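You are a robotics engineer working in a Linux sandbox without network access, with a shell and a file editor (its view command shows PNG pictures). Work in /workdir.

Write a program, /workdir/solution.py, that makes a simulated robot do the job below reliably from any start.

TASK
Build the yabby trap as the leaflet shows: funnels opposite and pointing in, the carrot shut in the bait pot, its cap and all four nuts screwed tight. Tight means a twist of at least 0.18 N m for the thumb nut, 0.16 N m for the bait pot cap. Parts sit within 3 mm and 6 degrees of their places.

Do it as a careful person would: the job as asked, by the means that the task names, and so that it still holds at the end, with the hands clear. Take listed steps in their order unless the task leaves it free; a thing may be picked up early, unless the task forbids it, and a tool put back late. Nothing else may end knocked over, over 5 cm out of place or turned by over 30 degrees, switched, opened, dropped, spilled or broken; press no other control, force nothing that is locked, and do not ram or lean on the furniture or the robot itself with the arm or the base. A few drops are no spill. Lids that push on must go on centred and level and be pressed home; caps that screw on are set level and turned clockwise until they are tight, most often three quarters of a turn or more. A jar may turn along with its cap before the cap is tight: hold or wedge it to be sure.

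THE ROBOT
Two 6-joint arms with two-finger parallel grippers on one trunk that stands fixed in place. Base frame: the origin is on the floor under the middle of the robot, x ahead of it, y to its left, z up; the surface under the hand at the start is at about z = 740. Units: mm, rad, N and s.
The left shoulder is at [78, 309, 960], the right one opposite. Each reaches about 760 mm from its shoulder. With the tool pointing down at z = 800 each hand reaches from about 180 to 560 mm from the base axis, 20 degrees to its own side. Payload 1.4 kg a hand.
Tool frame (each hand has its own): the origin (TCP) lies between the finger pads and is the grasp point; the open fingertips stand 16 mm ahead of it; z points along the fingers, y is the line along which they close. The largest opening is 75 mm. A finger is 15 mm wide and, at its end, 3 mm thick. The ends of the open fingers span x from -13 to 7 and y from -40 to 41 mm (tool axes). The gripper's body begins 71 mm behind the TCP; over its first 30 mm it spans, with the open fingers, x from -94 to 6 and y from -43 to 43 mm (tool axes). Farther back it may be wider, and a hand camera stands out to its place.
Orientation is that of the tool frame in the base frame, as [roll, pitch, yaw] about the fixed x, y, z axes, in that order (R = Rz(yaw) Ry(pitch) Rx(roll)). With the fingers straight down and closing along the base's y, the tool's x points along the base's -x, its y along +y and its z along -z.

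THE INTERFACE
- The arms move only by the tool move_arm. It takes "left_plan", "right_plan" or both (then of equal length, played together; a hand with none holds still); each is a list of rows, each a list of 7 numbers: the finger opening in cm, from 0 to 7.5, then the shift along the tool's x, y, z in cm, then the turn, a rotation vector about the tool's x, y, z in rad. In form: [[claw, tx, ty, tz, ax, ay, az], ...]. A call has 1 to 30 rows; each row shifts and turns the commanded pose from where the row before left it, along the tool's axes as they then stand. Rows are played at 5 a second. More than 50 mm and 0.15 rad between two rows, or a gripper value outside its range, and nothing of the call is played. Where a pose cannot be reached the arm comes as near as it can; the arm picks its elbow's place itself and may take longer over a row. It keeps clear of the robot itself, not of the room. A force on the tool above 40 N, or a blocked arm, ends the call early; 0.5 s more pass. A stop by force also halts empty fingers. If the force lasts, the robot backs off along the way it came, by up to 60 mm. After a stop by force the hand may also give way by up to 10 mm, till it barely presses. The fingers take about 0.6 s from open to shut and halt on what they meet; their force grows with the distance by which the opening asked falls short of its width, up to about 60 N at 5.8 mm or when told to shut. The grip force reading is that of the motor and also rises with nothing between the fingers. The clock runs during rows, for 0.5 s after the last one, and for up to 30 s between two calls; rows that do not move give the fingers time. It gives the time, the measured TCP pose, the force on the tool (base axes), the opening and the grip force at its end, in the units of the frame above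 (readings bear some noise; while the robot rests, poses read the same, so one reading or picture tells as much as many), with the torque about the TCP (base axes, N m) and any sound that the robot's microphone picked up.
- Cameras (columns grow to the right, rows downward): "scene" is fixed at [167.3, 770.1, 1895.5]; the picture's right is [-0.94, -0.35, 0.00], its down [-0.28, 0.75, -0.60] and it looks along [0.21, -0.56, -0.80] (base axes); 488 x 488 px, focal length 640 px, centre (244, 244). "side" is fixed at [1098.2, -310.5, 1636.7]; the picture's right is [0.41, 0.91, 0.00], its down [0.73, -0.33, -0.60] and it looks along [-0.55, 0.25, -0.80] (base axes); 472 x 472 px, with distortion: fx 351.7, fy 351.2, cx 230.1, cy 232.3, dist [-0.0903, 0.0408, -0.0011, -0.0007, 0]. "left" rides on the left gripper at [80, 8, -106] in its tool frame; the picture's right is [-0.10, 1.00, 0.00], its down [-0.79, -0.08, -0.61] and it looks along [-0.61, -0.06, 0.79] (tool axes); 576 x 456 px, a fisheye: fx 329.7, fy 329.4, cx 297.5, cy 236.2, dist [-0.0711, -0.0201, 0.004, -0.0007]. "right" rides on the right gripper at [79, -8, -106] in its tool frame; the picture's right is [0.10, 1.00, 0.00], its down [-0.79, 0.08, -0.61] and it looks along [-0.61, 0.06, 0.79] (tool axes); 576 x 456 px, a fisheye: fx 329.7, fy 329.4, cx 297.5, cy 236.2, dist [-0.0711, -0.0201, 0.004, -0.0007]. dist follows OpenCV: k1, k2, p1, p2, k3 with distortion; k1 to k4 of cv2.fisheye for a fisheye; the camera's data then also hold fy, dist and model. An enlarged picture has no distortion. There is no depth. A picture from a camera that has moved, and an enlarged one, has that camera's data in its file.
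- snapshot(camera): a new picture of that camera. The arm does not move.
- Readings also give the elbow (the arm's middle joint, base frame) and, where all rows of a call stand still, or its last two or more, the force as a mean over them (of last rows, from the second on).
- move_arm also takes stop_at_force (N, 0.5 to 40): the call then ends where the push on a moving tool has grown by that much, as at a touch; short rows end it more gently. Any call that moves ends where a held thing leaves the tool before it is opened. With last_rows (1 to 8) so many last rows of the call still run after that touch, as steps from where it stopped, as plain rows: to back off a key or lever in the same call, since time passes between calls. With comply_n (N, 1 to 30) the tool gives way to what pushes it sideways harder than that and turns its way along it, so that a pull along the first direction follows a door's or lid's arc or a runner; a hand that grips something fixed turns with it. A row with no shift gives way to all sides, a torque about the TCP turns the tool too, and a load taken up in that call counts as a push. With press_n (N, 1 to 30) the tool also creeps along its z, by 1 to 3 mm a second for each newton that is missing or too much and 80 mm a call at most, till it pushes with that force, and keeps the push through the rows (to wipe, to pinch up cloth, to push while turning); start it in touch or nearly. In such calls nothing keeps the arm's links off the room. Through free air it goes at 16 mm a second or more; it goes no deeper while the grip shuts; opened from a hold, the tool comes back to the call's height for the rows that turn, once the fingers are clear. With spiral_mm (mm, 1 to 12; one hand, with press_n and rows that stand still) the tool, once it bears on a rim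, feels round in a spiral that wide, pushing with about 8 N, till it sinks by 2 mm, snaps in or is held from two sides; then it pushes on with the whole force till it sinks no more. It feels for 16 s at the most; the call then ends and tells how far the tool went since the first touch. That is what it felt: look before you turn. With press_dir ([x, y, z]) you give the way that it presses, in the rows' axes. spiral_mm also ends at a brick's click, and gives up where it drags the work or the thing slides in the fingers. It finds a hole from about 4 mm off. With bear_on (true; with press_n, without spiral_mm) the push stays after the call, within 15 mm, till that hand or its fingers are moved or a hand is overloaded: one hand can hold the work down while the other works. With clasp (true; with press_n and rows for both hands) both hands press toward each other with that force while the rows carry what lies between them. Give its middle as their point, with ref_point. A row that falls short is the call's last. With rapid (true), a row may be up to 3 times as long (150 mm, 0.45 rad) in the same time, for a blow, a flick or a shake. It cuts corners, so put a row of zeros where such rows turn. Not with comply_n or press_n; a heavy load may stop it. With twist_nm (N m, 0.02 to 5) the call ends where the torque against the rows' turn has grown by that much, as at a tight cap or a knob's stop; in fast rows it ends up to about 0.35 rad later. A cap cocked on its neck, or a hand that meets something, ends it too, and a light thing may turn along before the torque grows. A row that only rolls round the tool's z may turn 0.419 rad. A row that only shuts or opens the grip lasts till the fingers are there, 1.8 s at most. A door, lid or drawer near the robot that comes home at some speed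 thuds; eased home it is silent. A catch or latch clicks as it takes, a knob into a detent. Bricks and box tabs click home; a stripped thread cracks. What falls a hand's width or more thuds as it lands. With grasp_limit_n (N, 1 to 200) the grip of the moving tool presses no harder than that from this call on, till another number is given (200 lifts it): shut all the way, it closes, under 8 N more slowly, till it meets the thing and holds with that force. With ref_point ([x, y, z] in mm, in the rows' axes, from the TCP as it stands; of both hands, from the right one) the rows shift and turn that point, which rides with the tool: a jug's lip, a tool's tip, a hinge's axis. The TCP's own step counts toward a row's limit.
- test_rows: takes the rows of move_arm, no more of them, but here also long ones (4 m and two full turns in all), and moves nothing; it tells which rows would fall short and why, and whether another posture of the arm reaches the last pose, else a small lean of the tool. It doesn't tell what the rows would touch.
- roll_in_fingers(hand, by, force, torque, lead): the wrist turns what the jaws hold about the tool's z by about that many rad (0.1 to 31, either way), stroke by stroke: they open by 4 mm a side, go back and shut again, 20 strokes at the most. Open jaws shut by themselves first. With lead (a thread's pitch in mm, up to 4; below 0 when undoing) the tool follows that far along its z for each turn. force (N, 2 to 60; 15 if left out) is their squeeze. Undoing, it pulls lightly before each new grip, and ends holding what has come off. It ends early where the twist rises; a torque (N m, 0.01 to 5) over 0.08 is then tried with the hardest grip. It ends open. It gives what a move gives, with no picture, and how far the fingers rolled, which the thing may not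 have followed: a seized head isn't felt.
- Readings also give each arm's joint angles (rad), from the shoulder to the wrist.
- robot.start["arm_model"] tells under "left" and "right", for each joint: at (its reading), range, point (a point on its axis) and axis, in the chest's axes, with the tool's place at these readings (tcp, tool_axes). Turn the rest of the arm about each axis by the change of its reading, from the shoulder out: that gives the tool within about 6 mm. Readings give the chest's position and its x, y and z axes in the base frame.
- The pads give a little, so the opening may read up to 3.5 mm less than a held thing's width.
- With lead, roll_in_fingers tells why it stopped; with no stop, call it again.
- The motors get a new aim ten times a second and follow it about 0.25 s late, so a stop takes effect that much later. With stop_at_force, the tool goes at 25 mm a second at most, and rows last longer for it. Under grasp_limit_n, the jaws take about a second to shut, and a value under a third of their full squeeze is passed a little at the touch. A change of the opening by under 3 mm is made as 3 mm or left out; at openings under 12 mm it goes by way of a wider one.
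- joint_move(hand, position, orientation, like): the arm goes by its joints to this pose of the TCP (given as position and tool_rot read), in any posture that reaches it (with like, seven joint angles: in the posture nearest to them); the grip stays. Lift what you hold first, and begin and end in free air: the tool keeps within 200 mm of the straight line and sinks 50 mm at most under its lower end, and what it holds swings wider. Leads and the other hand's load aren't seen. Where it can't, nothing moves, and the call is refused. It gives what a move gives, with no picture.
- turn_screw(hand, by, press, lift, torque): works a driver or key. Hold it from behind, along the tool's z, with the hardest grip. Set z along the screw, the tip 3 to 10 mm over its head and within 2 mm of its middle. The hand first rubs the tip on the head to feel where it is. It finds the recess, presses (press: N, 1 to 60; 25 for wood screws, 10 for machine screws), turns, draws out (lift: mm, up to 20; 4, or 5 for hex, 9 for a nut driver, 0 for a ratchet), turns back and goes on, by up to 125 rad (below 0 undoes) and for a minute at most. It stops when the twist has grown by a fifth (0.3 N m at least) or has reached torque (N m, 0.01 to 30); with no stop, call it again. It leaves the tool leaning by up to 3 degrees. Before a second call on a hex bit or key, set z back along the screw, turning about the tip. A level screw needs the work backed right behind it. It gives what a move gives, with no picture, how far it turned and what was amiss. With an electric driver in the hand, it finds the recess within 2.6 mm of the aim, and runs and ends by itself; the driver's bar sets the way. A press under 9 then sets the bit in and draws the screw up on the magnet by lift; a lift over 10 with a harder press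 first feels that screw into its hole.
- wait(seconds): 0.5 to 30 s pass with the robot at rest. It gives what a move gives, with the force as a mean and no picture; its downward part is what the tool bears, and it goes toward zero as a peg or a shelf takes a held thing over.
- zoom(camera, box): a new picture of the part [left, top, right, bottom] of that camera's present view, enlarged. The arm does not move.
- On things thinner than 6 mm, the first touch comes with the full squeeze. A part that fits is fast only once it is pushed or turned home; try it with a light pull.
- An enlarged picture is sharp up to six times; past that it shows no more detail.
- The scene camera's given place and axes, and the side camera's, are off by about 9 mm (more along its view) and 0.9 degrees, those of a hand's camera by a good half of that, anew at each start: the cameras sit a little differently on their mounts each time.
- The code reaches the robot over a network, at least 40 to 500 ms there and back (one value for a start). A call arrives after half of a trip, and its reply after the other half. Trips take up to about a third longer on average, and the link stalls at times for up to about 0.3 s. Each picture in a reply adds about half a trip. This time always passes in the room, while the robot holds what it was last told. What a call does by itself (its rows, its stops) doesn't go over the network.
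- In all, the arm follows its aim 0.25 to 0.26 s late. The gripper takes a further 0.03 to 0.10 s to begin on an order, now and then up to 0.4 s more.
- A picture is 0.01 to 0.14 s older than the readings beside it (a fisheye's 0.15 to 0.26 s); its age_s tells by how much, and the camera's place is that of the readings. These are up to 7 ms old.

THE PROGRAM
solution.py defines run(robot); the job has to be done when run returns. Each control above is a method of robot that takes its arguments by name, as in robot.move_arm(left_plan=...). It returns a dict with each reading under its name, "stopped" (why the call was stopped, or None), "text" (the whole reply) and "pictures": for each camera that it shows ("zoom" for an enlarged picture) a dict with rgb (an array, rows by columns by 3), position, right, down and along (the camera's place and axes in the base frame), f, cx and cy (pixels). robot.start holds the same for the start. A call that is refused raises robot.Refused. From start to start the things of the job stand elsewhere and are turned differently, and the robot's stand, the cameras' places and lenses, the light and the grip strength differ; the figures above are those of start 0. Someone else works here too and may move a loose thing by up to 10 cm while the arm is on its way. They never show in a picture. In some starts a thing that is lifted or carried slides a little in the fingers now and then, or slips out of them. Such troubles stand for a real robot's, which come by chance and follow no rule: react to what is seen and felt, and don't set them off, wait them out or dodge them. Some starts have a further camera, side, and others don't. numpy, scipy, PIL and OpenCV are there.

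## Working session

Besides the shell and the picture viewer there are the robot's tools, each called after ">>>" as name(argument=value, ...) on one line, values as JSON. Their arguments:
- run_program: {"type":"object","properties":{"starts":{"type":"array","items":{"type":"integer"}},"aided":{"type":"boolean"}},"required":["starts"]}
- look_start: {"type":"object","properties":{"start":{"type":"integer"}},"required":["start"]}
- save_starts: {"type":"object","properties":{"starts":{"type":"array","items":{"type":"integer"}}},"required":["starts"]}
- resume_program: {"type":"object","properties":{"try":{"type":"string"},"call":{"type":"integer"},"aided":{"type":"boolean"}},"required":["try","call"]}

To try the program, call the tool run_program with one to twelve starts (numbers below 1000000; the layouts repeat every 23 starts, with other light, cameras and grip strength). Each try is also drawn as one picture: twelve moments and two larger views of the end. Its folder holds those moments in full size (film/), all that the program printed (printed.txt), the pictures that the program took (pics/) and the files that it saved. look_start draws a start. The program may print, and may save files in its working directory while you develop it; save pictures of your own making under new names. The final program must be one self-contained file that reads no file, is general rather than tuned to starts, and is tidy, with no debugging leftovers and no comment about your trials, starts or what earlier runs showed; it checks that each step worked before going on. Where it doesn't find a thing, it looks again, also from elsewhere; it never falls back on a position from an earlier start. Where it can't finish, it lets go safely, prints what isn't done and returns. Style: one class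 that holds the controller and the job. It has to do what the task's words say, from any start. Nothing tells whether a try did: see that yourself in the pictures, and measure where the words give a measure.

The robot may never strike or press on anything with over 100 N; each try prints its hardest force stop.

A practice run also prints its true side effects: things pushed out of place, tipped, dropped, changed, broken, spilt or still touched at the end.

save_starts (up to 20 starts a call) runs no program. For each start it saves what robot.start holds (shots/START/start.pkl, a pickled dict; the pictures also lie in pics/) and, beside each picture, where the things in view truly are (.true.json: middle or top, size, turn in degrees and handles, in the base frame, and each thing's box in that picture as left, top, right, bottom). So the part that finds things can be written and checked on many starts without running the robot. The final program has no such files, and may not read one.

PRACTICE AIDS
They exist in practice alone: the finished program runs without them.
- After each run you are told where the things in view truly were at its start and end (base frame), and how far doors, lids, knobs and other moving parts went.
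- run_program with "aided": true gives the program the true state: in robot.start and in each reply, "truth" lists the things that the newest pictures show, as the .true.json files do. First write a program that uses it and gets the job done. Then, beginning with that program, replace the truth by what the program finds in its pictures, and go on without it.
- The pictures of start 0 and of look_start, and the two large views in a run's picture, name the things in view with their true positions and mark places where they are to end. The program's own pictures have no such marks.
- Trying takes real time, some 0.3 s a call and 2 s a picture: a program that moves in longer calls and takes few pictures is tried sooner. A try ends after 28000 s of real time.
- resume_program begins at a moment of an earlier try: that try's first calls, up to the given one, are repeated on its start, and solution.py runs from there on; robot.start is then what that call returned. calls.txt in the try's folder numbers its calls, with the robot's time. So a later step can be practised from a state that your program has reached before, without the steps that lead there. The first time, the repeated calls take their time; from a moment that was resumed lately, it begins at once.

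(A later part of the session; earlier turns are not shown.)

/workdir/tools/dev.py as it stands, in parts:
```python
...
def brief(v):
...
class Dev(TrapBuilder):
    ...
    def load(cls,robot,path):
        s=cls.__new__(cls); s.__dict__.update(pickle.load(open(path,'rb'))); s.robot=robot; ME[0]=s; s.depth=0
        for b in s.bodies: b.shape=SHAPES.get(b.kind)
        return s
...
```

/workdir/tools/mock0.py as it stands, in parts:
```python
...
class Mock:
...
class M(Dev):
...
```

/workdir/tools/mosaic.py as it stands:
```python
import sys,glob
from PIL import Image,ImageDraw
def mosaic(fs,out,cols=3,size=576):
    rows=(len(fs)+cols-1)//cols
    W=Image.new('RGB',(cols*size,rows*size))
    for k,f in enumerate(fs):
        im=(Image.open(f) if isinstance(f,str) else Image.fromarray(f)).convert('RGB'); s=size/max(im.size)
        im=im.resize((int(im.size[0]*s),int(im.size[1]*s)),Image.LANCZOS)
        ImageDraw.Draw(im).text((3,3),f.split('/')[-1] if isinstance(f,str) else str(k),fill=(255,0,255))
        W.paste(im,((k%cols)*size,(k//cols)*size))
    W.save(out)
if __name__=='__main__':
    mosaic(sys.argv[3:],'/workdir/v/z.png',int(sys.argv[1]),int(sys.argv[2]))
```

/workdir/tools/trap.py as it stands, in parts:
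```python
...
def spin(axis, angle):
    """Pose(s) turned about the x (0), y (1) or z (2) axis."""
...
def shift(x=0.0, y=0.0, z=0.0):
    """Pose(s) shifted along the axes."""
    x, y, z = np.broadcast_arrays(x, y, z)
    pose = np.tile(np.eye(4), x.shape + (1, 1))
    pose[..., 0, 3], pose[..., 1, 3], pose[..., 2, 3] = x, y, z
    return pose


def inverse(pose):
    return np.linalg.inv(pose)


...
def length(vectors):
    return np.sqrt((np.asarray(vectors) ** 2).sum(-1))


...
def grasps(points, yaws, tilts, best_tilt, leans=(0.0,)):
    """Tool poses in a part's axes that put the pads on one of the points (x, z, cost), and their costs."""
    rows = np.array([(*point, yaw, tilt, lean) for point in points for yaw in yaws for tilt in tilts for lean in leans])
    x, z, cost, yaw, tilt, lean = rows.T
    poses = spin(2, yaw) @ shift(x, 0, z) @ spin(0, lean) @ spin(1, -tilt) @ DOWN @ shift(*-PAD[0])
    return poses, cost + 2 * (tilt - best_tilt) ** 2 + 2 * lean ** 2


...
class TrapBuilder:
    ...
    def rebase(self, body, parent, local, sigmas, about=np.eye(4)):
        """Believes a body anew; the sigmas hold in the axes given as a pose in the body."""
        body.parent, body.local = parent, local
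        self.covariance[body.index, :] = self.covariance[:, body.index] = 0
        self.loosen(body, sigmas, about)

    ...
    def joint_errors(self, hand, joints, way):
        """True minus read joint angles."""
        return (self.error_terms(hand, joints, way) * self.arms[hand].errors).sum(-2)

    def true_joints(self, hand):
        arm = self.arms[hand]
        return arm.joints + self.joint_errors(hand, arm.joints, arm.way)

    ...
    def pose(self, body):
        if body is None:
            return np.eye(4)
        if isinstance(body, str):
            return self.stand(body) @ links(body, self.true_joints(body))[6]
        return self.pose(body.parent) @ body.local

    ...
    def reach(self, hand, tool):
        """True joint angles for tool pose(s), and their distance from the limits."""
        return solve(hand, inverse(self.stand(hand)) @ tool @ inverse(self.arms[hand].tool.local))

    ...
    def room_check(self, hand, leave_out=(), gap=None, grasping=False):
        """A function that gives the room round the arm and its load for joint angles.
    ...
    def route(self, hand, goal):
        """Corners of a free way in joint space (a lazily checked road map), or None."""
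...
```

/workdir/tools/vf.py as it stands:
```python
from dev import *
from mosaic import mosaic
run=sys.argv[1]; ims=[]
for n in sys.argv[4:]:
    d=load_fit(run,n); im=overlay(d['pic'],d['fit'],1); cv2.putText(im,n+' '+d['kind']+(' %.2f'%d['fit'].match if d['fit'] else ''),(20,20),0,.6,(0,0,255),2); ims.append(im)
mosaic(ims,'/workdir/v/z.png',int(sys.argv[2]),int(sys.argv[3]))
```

```bash
cd /workdir; ls runs/030_start231; grep -v " fit [0-9]" runs/030_start231/log.txt | cut -c1-200 | sed -n '1,400p' | grep -n "" | sed -n '50,190p' | cut -d: -f2-
```

```text
calls.txt
film
film.png
fits
log.txt
pics
printed.txt
s119.pkl
s143.pkl
s56.pkl
solution.py
  29   21   > confirm scene rack@0,0 486.87 383.14 0.20
  30   21   < confirm True 
  30   21   > confirm scene rim@-5,1 580.50 -208.00 1.74
  31   21   < confirm True 
  31   21   > confirm scene post@1,-1 690.00 -253.00 0.00
  32   21   < confirm False 
  32   21   > confirm scene post@1,-1 687.00 -238.00 0.00
  33   21   < confirm False 
  33   21   > confirm scene post@1,-1 312.00 485.00 0.00
  34   21   < confirm True 
  34   21   > confirm scene post@0,0 720.00 -283.00 0.00
  35   21   < confirm False 
  35   21   > confirm scene post@0,0 711.00 -229.00 0.00
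  36   21   < confirm False 
  36   21  < look None cpu 4
  36   21  > look side
  37   21   > confirm side post@0,0 348.00 587.00 0.00
  38   21   < confirm True 
  38   21   > confirm side post@0,0 516.00 533.00 0.00
  39   21   < confirm True 
  39   21   > confirm side post@0,0 477.00 617.00 0.00
  40   21   < confirm True 
  40   21  > search base
  40   21  > look_out left -0.70 0.25
  41   38   > look left
  42   38  > calibrate left
  43   44   > look left
  45   51   > look left
  46   51  > look_out left 0.30 0.30
  47   58   > look left
  48   58  > look_out right -0.70 0.25
  49   63   > look right
  50   63  > calibrate right
  51   69   > look right
  53   74   > look right
  54   74  > look_out right 0.30 0.30
  55   80   > look right
  56   80  > search
  56   80  SAVED s56
  56   80  left root [ -4.  -22.9  -0.1  -4.2  -1.2   0.1] off [ 14.7   5.8   6.5 -21.3  29.2 -41.3] flex [0.  0.9 0.5 6.  3.8 0. ] back [-2.1 -0.4 -0.1 -0.  -0.7 -0.3] sag [ 0.   3.  -3.  -1.7  0.8  
  56   80  right root [ -4.4 -18.9  -0.1   6.3   2.9   1.4] off [-14.4  12.7   3.2  44.8 -13.  -14.5] flex [0.  0.7 1.  6.  4.  0. ] back [-2.7 -0.5 -0.4  0.  -0.8 -0.4] sag [ 0.4 -0.4 -2.2  2.3  1.1 
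  56   80  > place_base
  56   80   > haul base@567,99 ns A(171, 4, 4) A(171,)
  56   80    > plan_haul base@567,99 A(171, 4, 4) A(171,)
  56   80    < plan_haul [A(21, 4, 4) [cap@377,-144 nut@315,120 nut@325,-16]] 
  56   80    > set_aside cap@377,-144 A(21, 4, 4)
  56   80     > take cap@377,-144 choice(right tilt 0 at [ 0.9  0.5 26. ] goal P(340 -300 740 y-23 t0) cost 1.09)
  56   80      > go right P(379 -144 826 y-150 t0) P(379 -144 796 y-150 t0) P(379 -144 766 y-150 t0) P(379 -144 801 y-150 t0)
  62   91      grip 0 r tcp [ 377.5 -145.4  765.5] lag [ 4 -1 -8  2  2  4] F [-0.9, -1.1, -0.6] T [-0.01, 0.04, 0.02] gap 50.9 57.5
  63   93     > put_down right P(340 -300 740 y-23 t0)
  63   93      > go right P(340 -300 801 y-173 t0) P(340 -300 766 y-173 t0)
  67   98      pushed miss [-0.1 -0.9  1.1] r tcp [ 340.7 -301.4  765.8] lag [  7  14  -5 -10  -3   0] F [-3.5, -0.5, 3.5] T [0.01, -0.03, 0.0] gap 50.9 57.8
  67   98      > release right
  68   99       pushed miss [-0.8 -1.   0.6] r tcp [ 339.9 -302.4  766.4] lag [ 0 -2  1  5  0  1] F [1.4, -1.3, -1.1] T [0.02, -0.01, -0.02] gap 50.9 57.7
  69  100       grip 75 r tcp [ 337.9 -302.4  766.8] lag [ 0 -3  1 -4  1  2] F [-1.4, -0.8, -0.4] T [0.04, -0.03, 0.02] gap 74.9 0.1
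  71  102    < set_aside True 
  71  102    > plan_haul base@568,100 A(171, 4, 4) A(171,)
  71  102    < plan_haul [A(21, 4, 4) [nut@315,121 nut@325,-16]] 
  71  102    > set_aside nut@315,121 A(21, 4, 4)
  71  102     > take nut@315,121 choice(left tilt 0 at [ 0.7 -0.7 18.5] goal P(300 300 740 y-23 t0) cost 1.30)
  71  102      > go left P(316 120 818 y135 t0) P(316 120 788 y135 t0) P(316 120 758 y135 t0) P(316 120 793 y135 t0)
  76  111      grip 0 l tcp [314.8 119.4 759.1] lag [ 4 15  2 -9  9  3] F [-1.2, 1.3, 2.5] T [-0.12, 0.02, 0.0] gap 24.6 57.9
  77  112     > put_down left P(300 300 740 y-23 t0)
  77  112      > go left P(300 300 794 y112 t0) P(300 300 759 y112 t0)
  81  118      pushed miss [-1.6 -0.9 -0.8] l tcp [298.7 299.1 759.4] lag [ -1   8  -2 -15  -4   2] F [-1.4, 0.2, 2.3] T [-0.05, -0.06, -0.08] gap 24.6 58.2
  81  118      > release left
  82  119       pushed miss [0.7 2.  0.6] l tcp [299.3 301.1 760. ] lag [ 4 -1 -1 -2  7  3] F [3.1, -0.1, -2.0] T [-0.09, 0.06, 0.04] gap 24.6 57.6
  83  120       grip 48 l tcp [299.1 300.9 759.9] lag [ 3 -1 -2 -1  7  3] F [0.8, -0.1, -0.5] T [-0.05, 0.05, 0.04] gap 47.7 0.1
  85  122    < set_aside True 
  85  122    > plan_haul base@567,99 A(171, 4, 4) A(171,)
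  85  122    < plan_haul [A(21, 4, 4) [nut@325,-17]] 
  85  122    > set_aside nut@325,-17 A(21, 4, 4)
  85  122     > take nut@325,-17 choice(right tilt 0 at [ 0.7  0.7 18.5] goal P(380 -420 740 y-46 t0) cost 1.99)
  85  122      > go right P(326 -17 818 y-135 t0) P(326 -17 788 y-135 t0) P(326 -17 758 y-135 t0) P(326 -17 793 y-135 t0)
  85  122       > rest left
  86  127       < rest True 
  91  135      grip 0 r tcp [324.9 -17.6 758.1] lag [  5  15 -10   7  -4   2] F [1.4, 1.7, 2.0] T [-0.06, 0.03, -0.05] gap 24.6 58.2
  92  137     > put_down right P(380 -420 740 y-46 t0)
  92  137      > go right P(379 -420 793 y179 t0) P(379 -420 758 y179 t0)
  96  146      pushed miss [-0.1 -0.  -0.5] r tcp [ 378.7 -420.2  758.5] lag [ 6 13  4 -6 -5  5] F [-1.5, -0.3, 2.8] T [0.05, 0.01, 0.0] gap 24.6 58.4
  96  146      > release right
  97  147       pushed miss [-4.2 -1.8  1.8] r tcp [ 374.4 -422.   760.2] lag [ 2  1 -2 -4  3  1] F [-3.9, 1.5, -0.8] T [0.03, -0.04, 0.01] gap 24.6 58.5
  98  148       grip 48 r tcp [ 374.8 -422.1  760.2] lag [ 2  1 -2 -2  3  1] F [-0.9, -0.8, -0.6] T [0.04, 0.0, -0.03] gap 47.7 0.0
 100  149    < set_aside True 
 100  149    > plan_haul base@568,99 A(171, 4, 4) A(171,)
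 100  149    < plan_haul [A(21, 4, 4) []] 
 100  149    > take base@568,99 choice(left tilt 30 at [-1.8  3.1 44.3] goal P(300 36 740 y-0 t0) cost 0.75)
 100  149     > go left P(548 127 836 y127 t30) P(557 115 810 y127 t30) P(566 103 784 y127 t30) P(566 103 784 y127 t30)
 105  159     grip 0 l tcp [568.7  99.6 784.9] lag [ -1   4  11 -10   3   0] F [-6.1, 2.9, 1.2] T [-0.21, -0.07, -0.07] gap 42.9 57.8
 106  161    pushed miss [8.5 2.5 0.5] l tcp [550.3  95.6 785.6] lag [ 19  -9  15  64 -22  -4] F [11.7, -1.8, -2.1] T [-0.17, 0.18, 0.06] gap 42.9 57.6
 107  162    pushed miss [10.6  3.3 -0.2] l tcp [525.5  90.1 785. ] lag [ 28 -11  22  87 -37   3] F [10.9, 0.4, 0.2] T [-0.14, -0.14, 0.1] gap 42.9 58.2
 108  164    pushed miss [ 8.7  2.3 -0.5] l tcp [496.8  82.7 784.6] lag [ 30 -14  40  86 -52   7] F [8.1, 1.4, 0.3] T [-0.25, 0.17, 0.09] gap 42.9 57.9
 109  165    pushed miss [ 4.6  1.8 -0.9] l tcp [465.9  75.8 784.1] lag [ 32  -5  29 108 -62  11] F [5.5, 2.0, -0.2] T [-0.21, 0.16, 0.17] gap 42.9 58.2
 110  167    pushed miss [ 2.8  1.  -0.8] l tcp [437.2  68.6 784.2] lag [ 33  -2  27 111 -70  17] F [4.6, 1.9, 0.8] T [0.16, -0.37, 0.32] gap 42.9 57.8
 111  168    pushed miss [ 2.2  0.2 -0.5] l tcp [409.8  61.4 784.5] lag [ 32  -4  34 102 -78  19] F [8.7, -0.3, -0.1] T [0.15, -0.4, 0.06] gap 42.9 58.3
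 112  170    pushed miss [ 0.3 -0.2 -0.6] l tcp [381.1  54.6 784.4] lag [ 30   0  27 108 -83  20] F [7.6, 0.9, 3.3] T [-0.03, -0.33, 0.12] gap 42.9 58.3
 113  171    pushed miss [ 1.1 -0.3 -0.6] l tcp [355.   48.1 784.4] lag [ 31  -5  34  93 -87  21] F [9.0, -2.0, -0.2] T [0.26, -0.31, 0.13] gap 42.9 57.8
 114  172    pushed miss [-0.8 -0.5 -0.6] l tcp [326.3  41.5 784.3] lag [ 29  -2  28  89 -90  23] F [7.8, -1.2, -0.8] T [0.15, -0.36, -0.07] gap 42.9 57.7
 115  174    pushed miss [-1.4 -0.  -0.8] l tcp [298.8  35.6 784.1] lag [ 30   0  16  89 -87  29] F [5.4, 3.2, 0.2] T [-0.12, -0.2, -0.01] gap 42.7 57.9
 115  174    > release left
 116  175     pushed miss [ 1.6 -0.2  0.3] l tcp [300.4  35.4 784.4] lag [ 0  1 -1  5 -3 -2] F [2.6, -1.9, 0.7] T [-0.14, 0.08, -0.08] gap 42.7 57.9
 117  176     grip 75 l tcp [299.1  36.9 783.8] lag [ 0  1  0 -5 -4  2] F [0.5, 0.7, 0.3] T [0.04, 0.0, -0.01] gap 74.7 0.0
 119  178   < haul None cpu 5
 119  178  < place_base None cpu 6
 119  178  SAVED s119
 119  178  left root [ -3.3 -24.1  -0.1  -3.8  -1.8   0.5] off [ 14.    6.3   8.9 -21.5  28.9 -40.7] flex [0.  0.8 0.3 5.4 4.4 0. ] back [-2.2 -0.3 -0.1 -0.1 -0.6 -0.3] sag [-0.6  0.5  0.6 -1.4  0.1 -
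 119  178  right root [ -5.1 -20.1  -0.1   7.9   3.   -1. ] off [-13.9  10.2   4.5  46.9 -14.5 -14.3] flex [0.  0.4 0.7 7.5 4.2 0. ] back [-2.9 -0.5 -0.2  0.1 -0.9 -0.5] sag [-0.2 -0.8 -4.2  1.5  1.  
 119  178  > mount carrot
 119  178   > fetch carrot
 119  178    > take carrot@634,-405 choice(right tilt 30 at [-3.5  0.9 53.3] goal P(301 35 749 y93 t0) cost 1.85)
 119  178     > go right P(602 -397 845 y165 t30) P(616 -401 819 y165 t30) P(631 -405 793 y165 t30) P(631 -405 828 y165 t30)
 125  187     grip 0 r tcp [ 629.8 -404.3  789.8] lag [ 2 -1 10 -3 -1  6] F [0.2, -0.1, 2.2] T [0.03, 0.08, 0.01] gap 27.8 16.6
 126  189   < fetch carrot@630,-405 
 126  189   > insert right
 126  189    > go right P(300 30 861 y-102 t29) P(300 30 836 y-102 t29) P(300 30 799 y-102 t29)
 126  189     > rest left
 127  193     < rest True 
 128  200    > aim_at right P(301 35 798 y93 t0) [right]
 130  200    < aim_at True 
 131  202    > aim_at right P(301 35 786 y93 t0) [right]
 133  202    < aim_at True 
 134  204    pushed miss [-1.  -0.8 -0.2] r tcp [299.   27.7 833.7] lag [ -7   6   7 -13  -7   5] F [-0.2, 1.0, 1.4] T [-0.05, 0.02, 0.03] gap 27.8 15.8
 134  204    > wiggle right P(301 35 786 y93 t0) 0 0
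 135  205     pushed miss [-1.7 -2.  -1.8] r tcp [298.3  26.5 831.9] lag [-2  8  3 14  3 -4] F [0.9, 1.1, 1.3] T [-0.05, 0.04, -0.02] gap 27.8 17.0
 135  205    < wiggle [-1.7 -2.3 -4.1] 
 135  205    > wiggle right P(301 35 786 y93 t0) 2 0
 136  211     pushed miss [-0.7 -1.6 -3.9] r tcp [299.3  26.9 828. ] lag [-9 -8 -6 28  4 -6] F [0.3, 0.2, -2.9] T [0.07, -0.06, 0.03] gap 27.8 16.6
 136  211    < wiggle [-0.4 -1.8 -7.9] 
 137  212    grip 0 r tcp [299.3  26.9 828. ] lag [-9 -8 -6 28  4 -6] F [0.1, 0.6, -1.4] T [0.13, 0.0, 0.01] gap 27.8 17.0
 137  212    > lower right P(301 35 749 y93 t0)
 138  214     pushed miss [ 0.1 -0.4 -0.4] r tcp [300.1  28.  802.6] lag [-6 15  5 16 -8 -3] F [-0.4, -0.6, 2.9] T [-0.07, 0.07, -0.01] gap 27.8 16.6
 139  215     pushed miss [0.7 0.4 0.8] r tcp [300.6  28.8 799.5] lag [ -3  19   1  23 -10  -5] F [-1.1, -1.3, 2.1] T [-0.05, 0.0, -0.05] gap 27.8 16.7
 139  215    > wiggle right P(301 35 749 y93 t0) 0 0.00 2.00
 140  216     pushed miss [ 0.2  0.2 -0.1] r tcp [300.1  28.7 798.6] lag [-3 29  7 49  0  0] F [-0.6, -2.3, 2.5] T [0.05, 0.0, -0.03] gap 27.8 16.4
 140  216    < wiggle [ 0.5  0.3 -0. ] 
 140  216   > release right
 141  217    pushed miss [0.5 0.6 1.1] r tcp [300.5  29.3 799.8] lag [-3 -1  0  2 -5  0] F [4.6, 3.6, -0.5] T [-0.03, 0.1, 0.1] gap 27.8 16.7
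 142  223    grip 54 r tcp [300.1  29.5 799.8] lag [ 0  0 -2  4 -1 -5] F [3.2, 2.0, -0.7] T [-0.01, 0.3, 0.04] gap 28.5 0.0
 143  224  SAVED s143
 143  224  left root [ -3.3 -24.1  -0.1  -3.8  -1.9   0.5] off [ 14.3   6.6   8.5 -21.4  29.  -40.6] flex [0.  0.8 0.3 5.4 4.3 0. ] back [-2.3 -0.3 -0.1 -0.1 -0.6 -0.3] sag [ 0.6  1.9  0.6 -1.  -1.   
 143  224  right root [ -5.1 -19.8  -0.1   8.2   3.3  -1.2] off [-13.7   7.8   4.9  47.4 -13.8 -13.7] flex [0.  0.7 0.8 7.1 3.9 0. ] back [-2.6 -0.5 -0.2  0.1 -0.8 -0.4] sag [  0.7 -13.5  -4.6 -11.   
```

View /workdir/runs/030_start231/film.png

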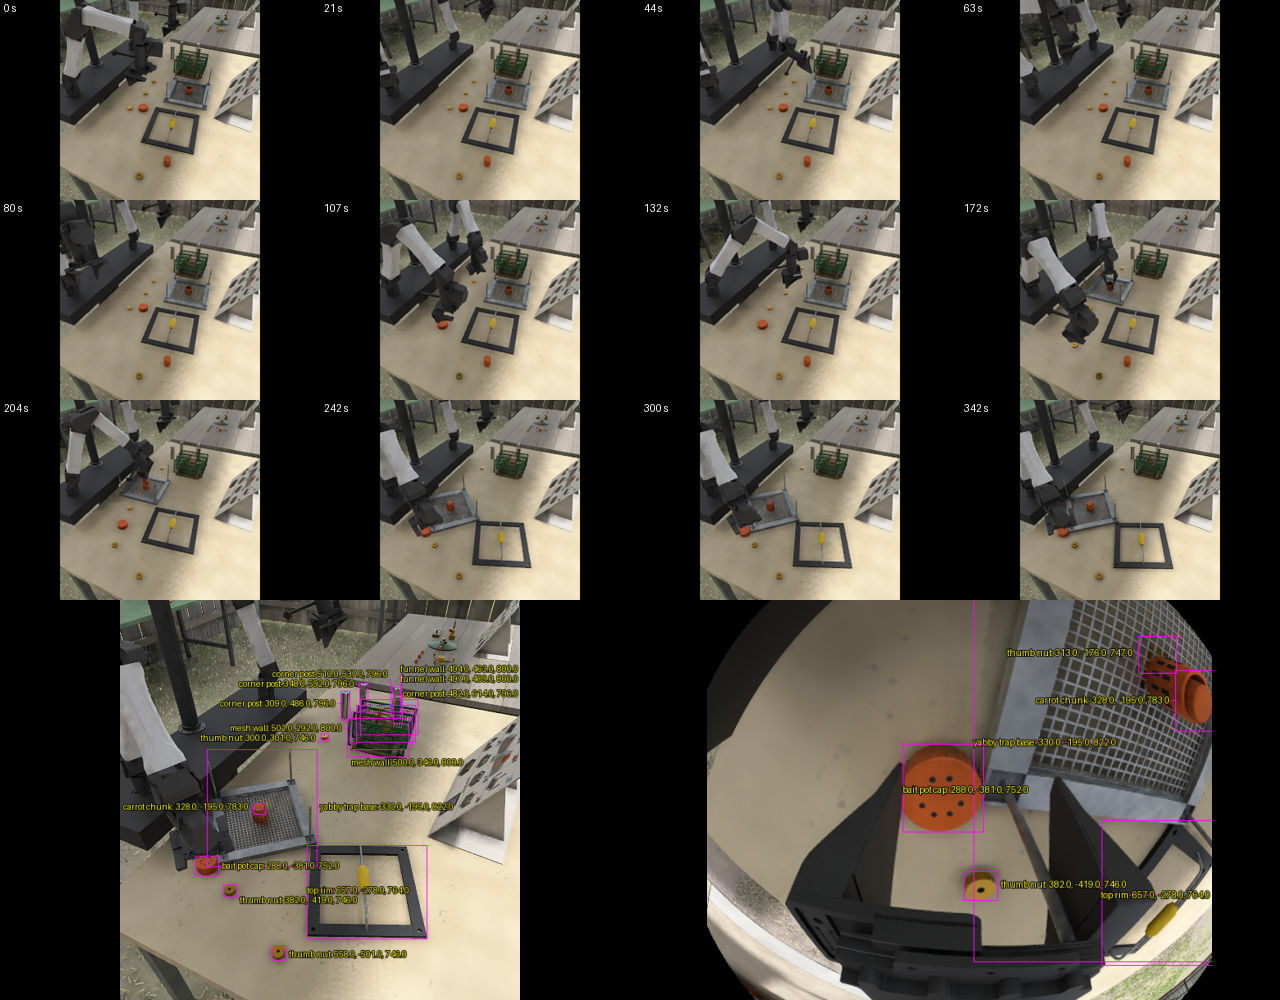

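```bash
cd /workdir; sed -n '140,150p' runs/030_start231/calls.txt | cut -c1-250; awk '$1>=142 && $1<=152' runs/030_start231/log.txt | cut -c1-220 | grep -v root; echo; for r in 230 235; do awk '/mount carrot/{f=1} /mount cap/{f=0} f' runs/030_start$r/log.txt | grep "grip\|choice" | cut -c1-170; done
```

```text
140 216.2 s move_arm
141 217.1 s move_arm
142 222.9 s move_arm
143 224.4 s move_arm
144 229.5 s move_arm
145 229.6 s zoom
146 231.7 s move_arm
147 234.2 s move_arm
148 234.3 s snapshot
149 234.6 s zoom
150 234.9 s zoom
 142  223    grip 54 r tcp [300.1  29.5 799.8] lag [ 0  0 -2  4 -1 -5] F [3.2, 2.0, -0.7] T [-0.01, 0.3, 0.04] gap 28.5 0.0
 143  224  SAVED s143
 143  224  > mount cap
 143  224   > fetch cap
 143  224    > take cap@340,-302 choice(right tilt 0 at [ 1.   0.3 26. ] goal P(301 35 785 y33 t0) cost 0.66)
 143  224     > go right P(341 -302 826 y172 t0) P(341 -302 796 y172 t0) P(341 -302 766 y172 t0) P(341 -302 801 y172 t0)
 145  230     fit 118 right cap none
 145  230     > lose cap@340,-302 is not where it was
 145  230     < lose the cap is not where it was 
 145  230    < take SETBACK the cap is not where it was
 145  230   < fetch SETBACK the cap is not where it was
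 145  230  < mount SETBACK the cap is not where it was
 145  230  > recover
 146  232   > search
 147  234    > look right
 148  234     fit 119 right base match 0.15 n 120 surprise 1.4 stout -0.1 move [-0.1  0.1 -0.  -0.9 -0.8 -1.1] LOW
 148  234     > confirm right cap@340,-302 340.32 -176.26 0.00
 149  234      fit 120 right cap match 0.27 n 84 surprise 2.5 stout 0.1 move [ 0.   0.   0.  11.1  7.7  0. ] LOW
 149  234     < confirm False 
 149  234     > confirm right cap@340,-302 288.00 -380.50 0.00
 150  234      fit 121 right cap match 0.79 n 99 surprise 1.6 stout 1.0 move [-0.  -0.1  0.   2.8  3.9  0.3]
 150  234     < confirm True 
 150  234  > mount cap
 150  234   > fetch cap
 150  234    > take cap@290,-376 choice(right tilt 0 at [ 0.9 -0.5 26. ] goal P(301 35 785 y78 t0) cost 0.68)
 150  234     > go right P(291 -377 826 y150 t0) P(291 -377 796 y150 t0) P(291 -377 766 y150 t0) P(291 -377 801 y150 t0)
 152  238     fit 122 right cap match 0.82 n 93 surprise 1.2 stout 0.8 move [-0.1 -0.1 -0.   0.2 -0.8  0.3]

  84  139    > take carrot@401,-443 choice(right tilt 0 at [ 1.  -0.3 54. ] goal P(306 -24 749 y59 t0) cost 1.09)
  89  152     grip 0 r tcp [ 401.5 -443.9  792.2] lag [-2 10 -5  4  0 -4] F [-0.3, 0.5, 0.7] T [0.01, -0.03, -0.02] gap 27.8 17.2
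  99  167    grip 0 r tcp [308.1 -24.  834.1] lag [  2  -2  18 -15   2  -2] F [-1.5, -1.3, 0.3] T [-0.01, 0.03, -0.03] gap 27.8 16.6
 104  173    grip 54 r tcp [306.9 -26.  804.9] lag [ 2 -2  4 -4 -6  4] F [-0.6, -1.3, -0.5] T [0.01, 0.01, 0.01] gap 53.8 0.0
 111  147    > take carrot@410,-456 choice(right tilt 0 at [ 0.9 -0.5 54. ] goal P(307 19 749 y71 t0) cost 1.11)
 117  160     grip 0 r tcp [ 410.2 -457.3  792.2] lag [-3  9  3 -1  2 -3] F [-0.4, 1.0, 0.6] T [-0.01, 0.0, -0.01] gap 27.6 17.8
 127  172    grip 0 r tcp [306.8  17.2 832.5] lag [-2  1 16 -9  2  0] F [0.3, 1.7, -0.1] T [-0.03, 0.02, 0.01] gap 28.0 16.0
 132  178    grip 54 r tcp [307.3  18.2 804.3] lag [-1 -4 10 -8  4  1] F [-1.0, -1.5, 0.2] T [0.03, -0.02, -0.02] gap 53.6 0.1
```

```bash
cd /workdir; awk '/place_base/{f=1} f' runs/030_start241/log.txt | cut -c1-200 | head -60
```

```text
  59   83  > place_base
  59   83   > haul base@638,108 ns A(161, 4, 4) A(161,)
  59   83    > plan_haul base@638,108 A(161, 4, 4) A(161,)
  59   83    < plan_haul [A(21, 4, 4) [nut@437,92 nut@371,-3 nut@408,-114]] 
  59   83    > set_aside nut@437,92 A(21, 4, 4)
  59   83     > take nut@437,92 choice(left tilt 0 at [ 0.3  1.  18.5] goal P(280 400 740 y-0 t0) cost 2.06)
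  59   83      > go left P(438 93 819 y-105 t0) P(438 93 789 y-105 t0) P(438 93 759 y-105 t0) P(438 93 794 y-105 t0)
  61   90      fit 93 left nut match 0.84 n 51 surprise 0.9 stout -0.4 move [-0.  -0.  -0.  -0.4 -0.9 -0.1]
  64   93      fit 94 left nut match 0.88 n 46 surprise 0.5 stout -0.2 move [-0.  -0.   0.   0.3  0.1 -0. ]
  65   95      grip 0 l tcp [437.8  92.1 759. ] lag [-5  3 -2 -1  0  3] F [1.2, -0.6, -0.7] T [0.02, 0.04, -0.05] gap 24.1 55.8
  66   97     > put_down left P(280 400 740 y-0 t0)
  66   97      > go left P(280 400 794 y-105 t0) P(280 400 759 y-105 t0)
  66   97       > rest right
  67   99       < rest True 
  67   99      < go SETBACK the left arm found no way
  67   99     < put_down SETBACK the left arm found no way
  67   99    < set_aside SETBACK the left arm found no way
  67   99   < haul SETBACK the left arm found no way
  67   99  < place_base SETBACK the left arm found no way
  67   99  > recover
  67   99   > search
  67   99  > place_base
  67   99   > haul base@638,108 ns A(160, 4, 4) A(160,)
  67   99    > plan_haul base@638,108 A(160, 4, 4) A(160,)
  67   99    < plan_haul [A(21, 4, 4) [nut@371,-3 nut@408,-114]] 
  67   99    > set_aside nut@371,-3 A(21, 4, 4)
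  67   99     > take nut@371,-3 choice(right tilt 0 at [ 0.5  0.9 18.5] goal P(280 -200 740 y-0 t0) cost 1.55)
  67   99      > go right P(372 -3 818 y-120 t0) P(372 -3 788 y-120 t0) P(372 -3 758 y-120 t0) P(372 -3 793 y-120 t0)
  70  108      fit 95 right nut match 0.90 n 37 surprise 0.7 stout -0.3 move [-0.1  0.1  0.  -0.8 -0.3 -0.6]
  73  114      fit 96 right nut match 0.42 n 25 surprise 0.4 stout -0.0 move [ 0.  -0.  -0.   0.2 -0.1 -0. ] LOW
  73  114      > lose nut@371,-3 is not where it was
  73  114      < lose the nut is not where it was 
  73  114     < take SETBACK the nut is not where it was
  73  114    < set_aside SETBACK the nut is not where it was
  73  114   < haul SETBACK the nut is not where it was
  73  114  < place_base SETBACK the nut is not where it was
  73  114  > recover
  74  117   > search
  74  117    > look_out right 1.03 0.56
  74  117    > look scene
  75  117     fit 97 scene base match 0.85 n 138 surprise 0.3 stout -0.1 move [ 0.   0.  -0.  -0.1  0.1 -0.1]
  75  117     > confirm scene nut@371,-3 367.50 -7.00 0.00
  76  117      fit 98 scene nut match 0.91 n 30 surprise 1.1 stout -0.4 move [ 0.  -0.   0.   2.8  3.5 -0. ]
  76  117     < confirm True 
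  76  117    > look side
  77  117     fit 99 side base match 0.91 n 148 surprise 0.6 stout 0.2 move [ 0.  -0.   0.  -0.3  0.  -0.5]
  77  117   < search None cpu 4
  77  117  < recover None cpu 4
  77  117  > place_base
  77  117   > haul base@638,107 ns A(160, 4, 4) A(160,)
  77  117    > plan_haul base@638,107 A(160, 4, 4) A(160,)
  77  117    < plan_haul [A(21, 4, 4) [nut@370,-3 nut@407,-114]] 
  77  117    > set_aside nut@370,-3 A(21, 4, 4)
  77  117     > take nut@370,-3 choice(right tilt 0 at [ 0.5  0.9 18.5] goal P(280 -200 740 y0 t0) cost 1.57)
  77  117      > go right P(371 -3 818 y-120 t0) P(371 -3 788 y-120 t0) P(371 -3 758 y-120 t0) P(371 -3 793 y-120 t0)
  79  124      fit 100 right nut none
  79  124      > lose nut@370,-3 is not where it was
  79  124      < lose the nut is not where it was 
  79  124     < take SETBACK the nut is not where it was
  79  124    < set_aside SETBACK the nut is not where it was
```

```bash
cd /workdir; python3 tools/vf.py runs/030_start241 3 420 94 95 96; cat > tools/t4.py <<'EOF'
from mock0 import *
os.chdir('/tmp')
r=Mock(11); s=M.load(r,'/workdir/runs/030_start241/s59.pkl')
nut=min((p for p in s.parts if p.kind=='nut'),key=lambda p:length(s.pose(p)[:2,3]-[437,92]))
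g=grasps([(0,9.5,0)],[0],[0],0)[0][0]
T=shift(438,93,794)@spin(2,np.radians(75))@DOWN; G=shift(280,400,794)@spin(2,np.radians(75))@DOWN
a=s.arms['left']; a.joints=s.reach('left',T)[0]; a.joints=a.joints-s.joint_errors('left',a.joints,a.way); a.gap=24
s.rebase(nut,a.tool,inverse(g),np.ones(6)*1e-3); a.load=nut; a.hold=HOLDS['nut']
q,m=s.reach('left',G); print(s.true_joints('left'),q,m)
room=s.room_check('left'); print(room(np.linspace(s.true_joints('left'),q,20)))
for i in range(5): print(s.route('left',q) is not None)
for p in s.parts: print(brief(p),end=' ')
EOF
cd tools; python3 t4.py
```

```text
[0.4 0.8 1.6 0.8 1.6 1.7] [-0.6  0.3  2.3  0.5  1.6  0.8] 0.7309438193057733
[ 34.7  21.7   6.9   7.3  -1.5 -11.8 -13.  -11.  -13.  -12.9 -11.4 -11.3 -10.8 -10.7  -9.6  -7.9  -5.5  11.2  21.5  33.4]
True
False
False
False
True
base@638,108 rack@478,368 rim@664,-209 cap@456,-188 carrot@382,-202 nut@437,92 nut@371,-3 nut@408,-114 nut@280,-303 post@636,563 post@489,556 post@487,504 post@697,-635 mesh wall@474,289 mesh wall@477,343 funnel wall@479,396 funnel wall@482,450 
```

View /workdir/v/z.png

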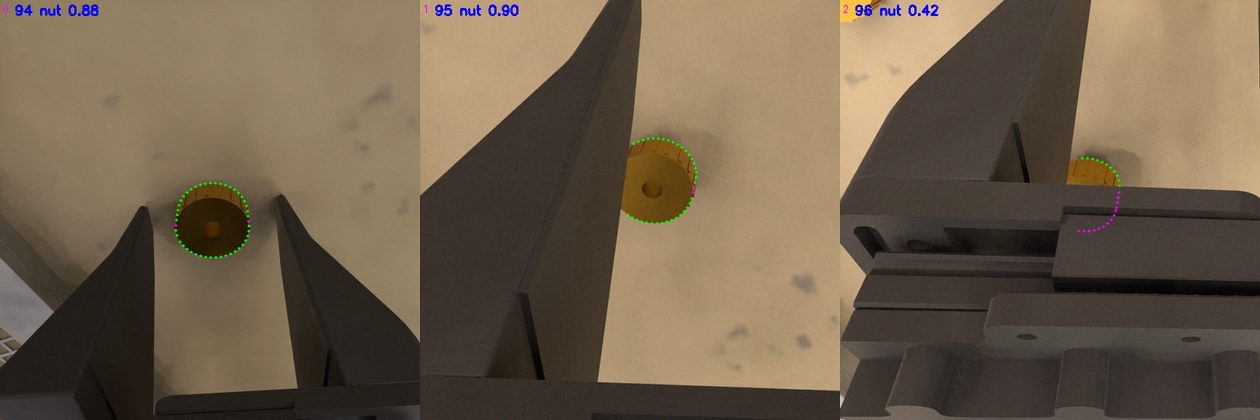

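```bash
cd /workdir; for r in 230 231 235 241; do echo == $r; awk '/place_base/{exit} /> confirm/{c=$0; best=0} / fit /{if($8>best){best=$8; b=$0}} /< confirm/{split(c,a," "); split(b,f," "); print a[5],a[6],a[7],a[8],"fit",f[4],"m",best,"n",f[10],"s",f[12],"st",f[14],$NF=="True"||$(NF-0)==""?$5:$5}' runs/030_start$r/log.txt | sed 's/@[-0-9,]*//' | grep -i "post\|False"; done
```

```text
== 230
right post 630.00 -295.00 fit 25 m 0.14 n 233 s 3.0 st 0.1 False
right post 609.00 -295.00 fit 28 m 0.15 n 255 s 2.9 st 0.9 False
right post 576.00 -295.00 fit 31 m 0.15 n 263 s 2.8 st -0.0 False
right post 885.00 -445.00 fit 35 m 0.20 n 79 s 2.8 st -0.7 False
right post 879.00 -658.00 fit 39 m 0.12 n 122 s 2.2 st 0.2 False
right post 837.00 -640.00 fit 42 m 0.09 n 129 s 2.4 st -0.3 False
scene post 354.00 344.00 fit 45 m 0.93 n 184 s 2.2 st 0.8 True
side post 477.00 392.00 fit 49 m 0.87 n 160 s 2.3 st 0.1 True
side post 609.00 410.00 fit 53 m 0.89 n 158 s 1.9 st 0.0 True
side post 531.00 374.00 fit 55 m 0.87 n 156 s 2.0 st 0.0 True
== 231
right rim 304.50 86.00 fit 11 m 0.06 n 177 s 4.0 st -0.1 False
right rim 314.70 -40.60 fit 15 m 0.07 n 220 s 3.4 st -0.0 False
right rim 523.50 -491.50 fit 17 m 0.09 n 265 s 1.7 st 0.5 False
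right post 585.00 302.00 fit 26 m 0.33 n 145 s 2.2 st -0.5 False
right post 579.00 278.00 fit 31 m 0.41 n 136 s 3.1 st 0.3 False
right post 585.00 359.00 fit 34 m 0.37 n 145 s 1.1 st 0.2 False
right rim 523.50 -506.50 fit 36 m 0.04 n 220 s 1.6 st -0.0 False
right post 507.00 -328.00 fit 39 m 0.43 n 167 s 5.5 st 1.0 False
right post 540.00 -349.00 fit 43 m 0.40 n 184 s 6.4 st 0.3 False
right post 531.00 -328.00 fit 45 m 0.39 n 170 s 5.2 st 0.4 False
right post 489.00 -358.00 fit 48 m 0.43 n 196 s 5.8 st 0.6 False
scene post 690.00 -253.00 fit 61 m 0.43 n 200 s 3.4 st 0.4 False
scene post 687.00 -238.00 fit 64 m 0.43 n 196 s 3.6 st 0.7 False
scene post 312.00 485.00 fit 66 m 0.97 n 147 s 1.5 st -0.0 True
scene post 720.00 -283.00 fit 70 m 0.41 n 197 s 3.7 st 0.8 False
scene post 711.00 -229.00 fit 73 m 0.42 n 197 s 3.4 st 0.7 False
side post 348.00 587.00 fit 78 m 0.91 n 161 s 2.7 st 0.0 True
side post 516.00 533.00 fit 79 m 0.83 n 164 s 1.8 st 0.2 True
side post 477.00 617.00 fit 83 m 0.93 n 162 s 1.8 st 0.0 True
== 235
left base 500.28 408.01 fit 7 m 0.21 n 295 s 4.4 st -0.0 False
right rim 339.00 -73.00 fit 17 m 0.04 n 216 s 2.8 st -0.2 False
right nut 657.00 503.00 fit 24 m 0.47 n 20 s 2.4 st 0.3 False
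right nut 699.00 578.00 fit 25 m 0.39 n 19 s 2.1 st 0.2 False
right nut 501.06 299.06 fit 27 m 0.50 n 22 s 2.6 st 0.9 False
right post 537.00 -370.00 fit 30 m 0.15 n 257 s 3.9 st 0.0 False
right post 516.00 -367.00 fit 33 m 0.20 n 265 s 4.9 st -0.7 False
right post 525.00 -343.00 fit 36 m 0.15 n 261 s 3.3 st 0.0 False
right post 552.00 -373.00 fit 39 m 0.19 n 245 s 4.6 st 0.4 False
right post 492.00 -850.00 fit 41 m 0.39 n 178 s 2.0 st -0.3 False
scene post 663.00 377.00 fit 53 m 0.88 n 133 s 1.5 st 0.3 True
scene post 675.00 461.00 fit 58 m 0.95 n 121 s 1.9 st 0.2 True
scene post -99.00 575.00 fit 59 m 0.33 n 157 s 1.6 st -0.3 False
scene post 603.00 551.00 fit 62 m 0.92 n 130 s 1.0 st 0.1 True
scene post 369.00 329.00 fit 65 m 0.48 n 120 s 3.9 st 1.7 False
scene post 390.00 392.00 fit 70 m 0.56 n 100 s 1.8 st 1.1 False
scene post 366.00 389.00 fit 71 m 0.46 n 114 s 4.5 st 0.7 False
side post 501.00 -274.00 fit 76 m 0.43 n 125 s 4.2 st 2.2 False
side post 498.00 -292.00 fit 79 m 0.43 n 121 s 4.0 st 2.2 False
side post 504.00 -250.00 fit 84 m 0.44 n 126 s 4.7 st 2.0 False
side post 492.00 -328.00 fit 85 m 0.43 n 119 s 4.1 st 2.1 False
left post 633.00 245.00 fit 90 m 0.16 n 154 s 3.4 st -0.3 False
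left post 462.00 -100.00 fit 93 m 0.42 n 261 s 1.4 st -0.2 False
left post 843.00 -571.00 fit 97 m 0.57 n 132 s 1.3 st -0.5 True
== 241
right rim 414.75 58.25 fit 13 m 0.06 n 186 s 3.0 st -0.9 False
right rim 390.00 -133.00 fit 14 m 0.02 n 200 s 0.9 st 0.4 False
right cap 425.75 -194.11 fit 17 m 0.07 n 73 s 3.2 st -0.2 False
right nut 495.15 292.13 fit 21 m 0.46 n 22 s 2.0 st 1.5 False
right post 546.00 263.00 fit 24 m 0.51 n 120 s 1.4 st 0.1 False
right post 564.00 -307.00 fit 25 m 0.14 n 266 s 2.8 st 0.2 False
right post 906.00 -481.00 fit 30 m 0.33 n 156 s 3.5 st 0.6 False
right post 837.00 -469.00 fit 32 m 0.18 n 129 s 2.7 st 0.4 False
right cap 419.65 -195.77 fit 35 m 0.09 n 46 s 3.7 st 0.3 False
scene post 630.00 560.00 fit 47 m 0.94 n 168 s 1.8 st 0.3 True
side post 489.00 554.00 fit 52 m 0.95 n 147 s 1.1 st 0.2 True
side post 486.00 503.00 fit 55 m 0.88 n 144 s 0.5 st 0.2 True
side post 921.00 221.00 fit 58 m 0.24 n 153 s 1.4 st 0.2 False
left post 534.00 227.00 fit 64 m 0.31 n 166 s 3.1 st 0.0 False
left post 978.00 -610.00 fit 65 m 0.45 n 114 s 4.5 st 0.7 False
left post 702.00 -610.00 fit 70 m 0.64 n 108 s 4.6 st 4.1 False
left post 696.00 -580.00 fit 73 m 0.64 n 109 s 4.7 st 4.3 False
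left post 837.00 -124.00 fit 77 m 0.45 n 215 s 2.1 st 0.3 False
left post 879.00 -721.00 fit 78 m 0.58 n 105 s 4.3 st 1.6 False
left post 945.00 -232.00 fit 83 m 0.52 n 157 s 2.6 st 0.8 False
left post 693.00 -649.00 fit 86 m 0.63 n 142 s 4.8 st 4.4 True
```

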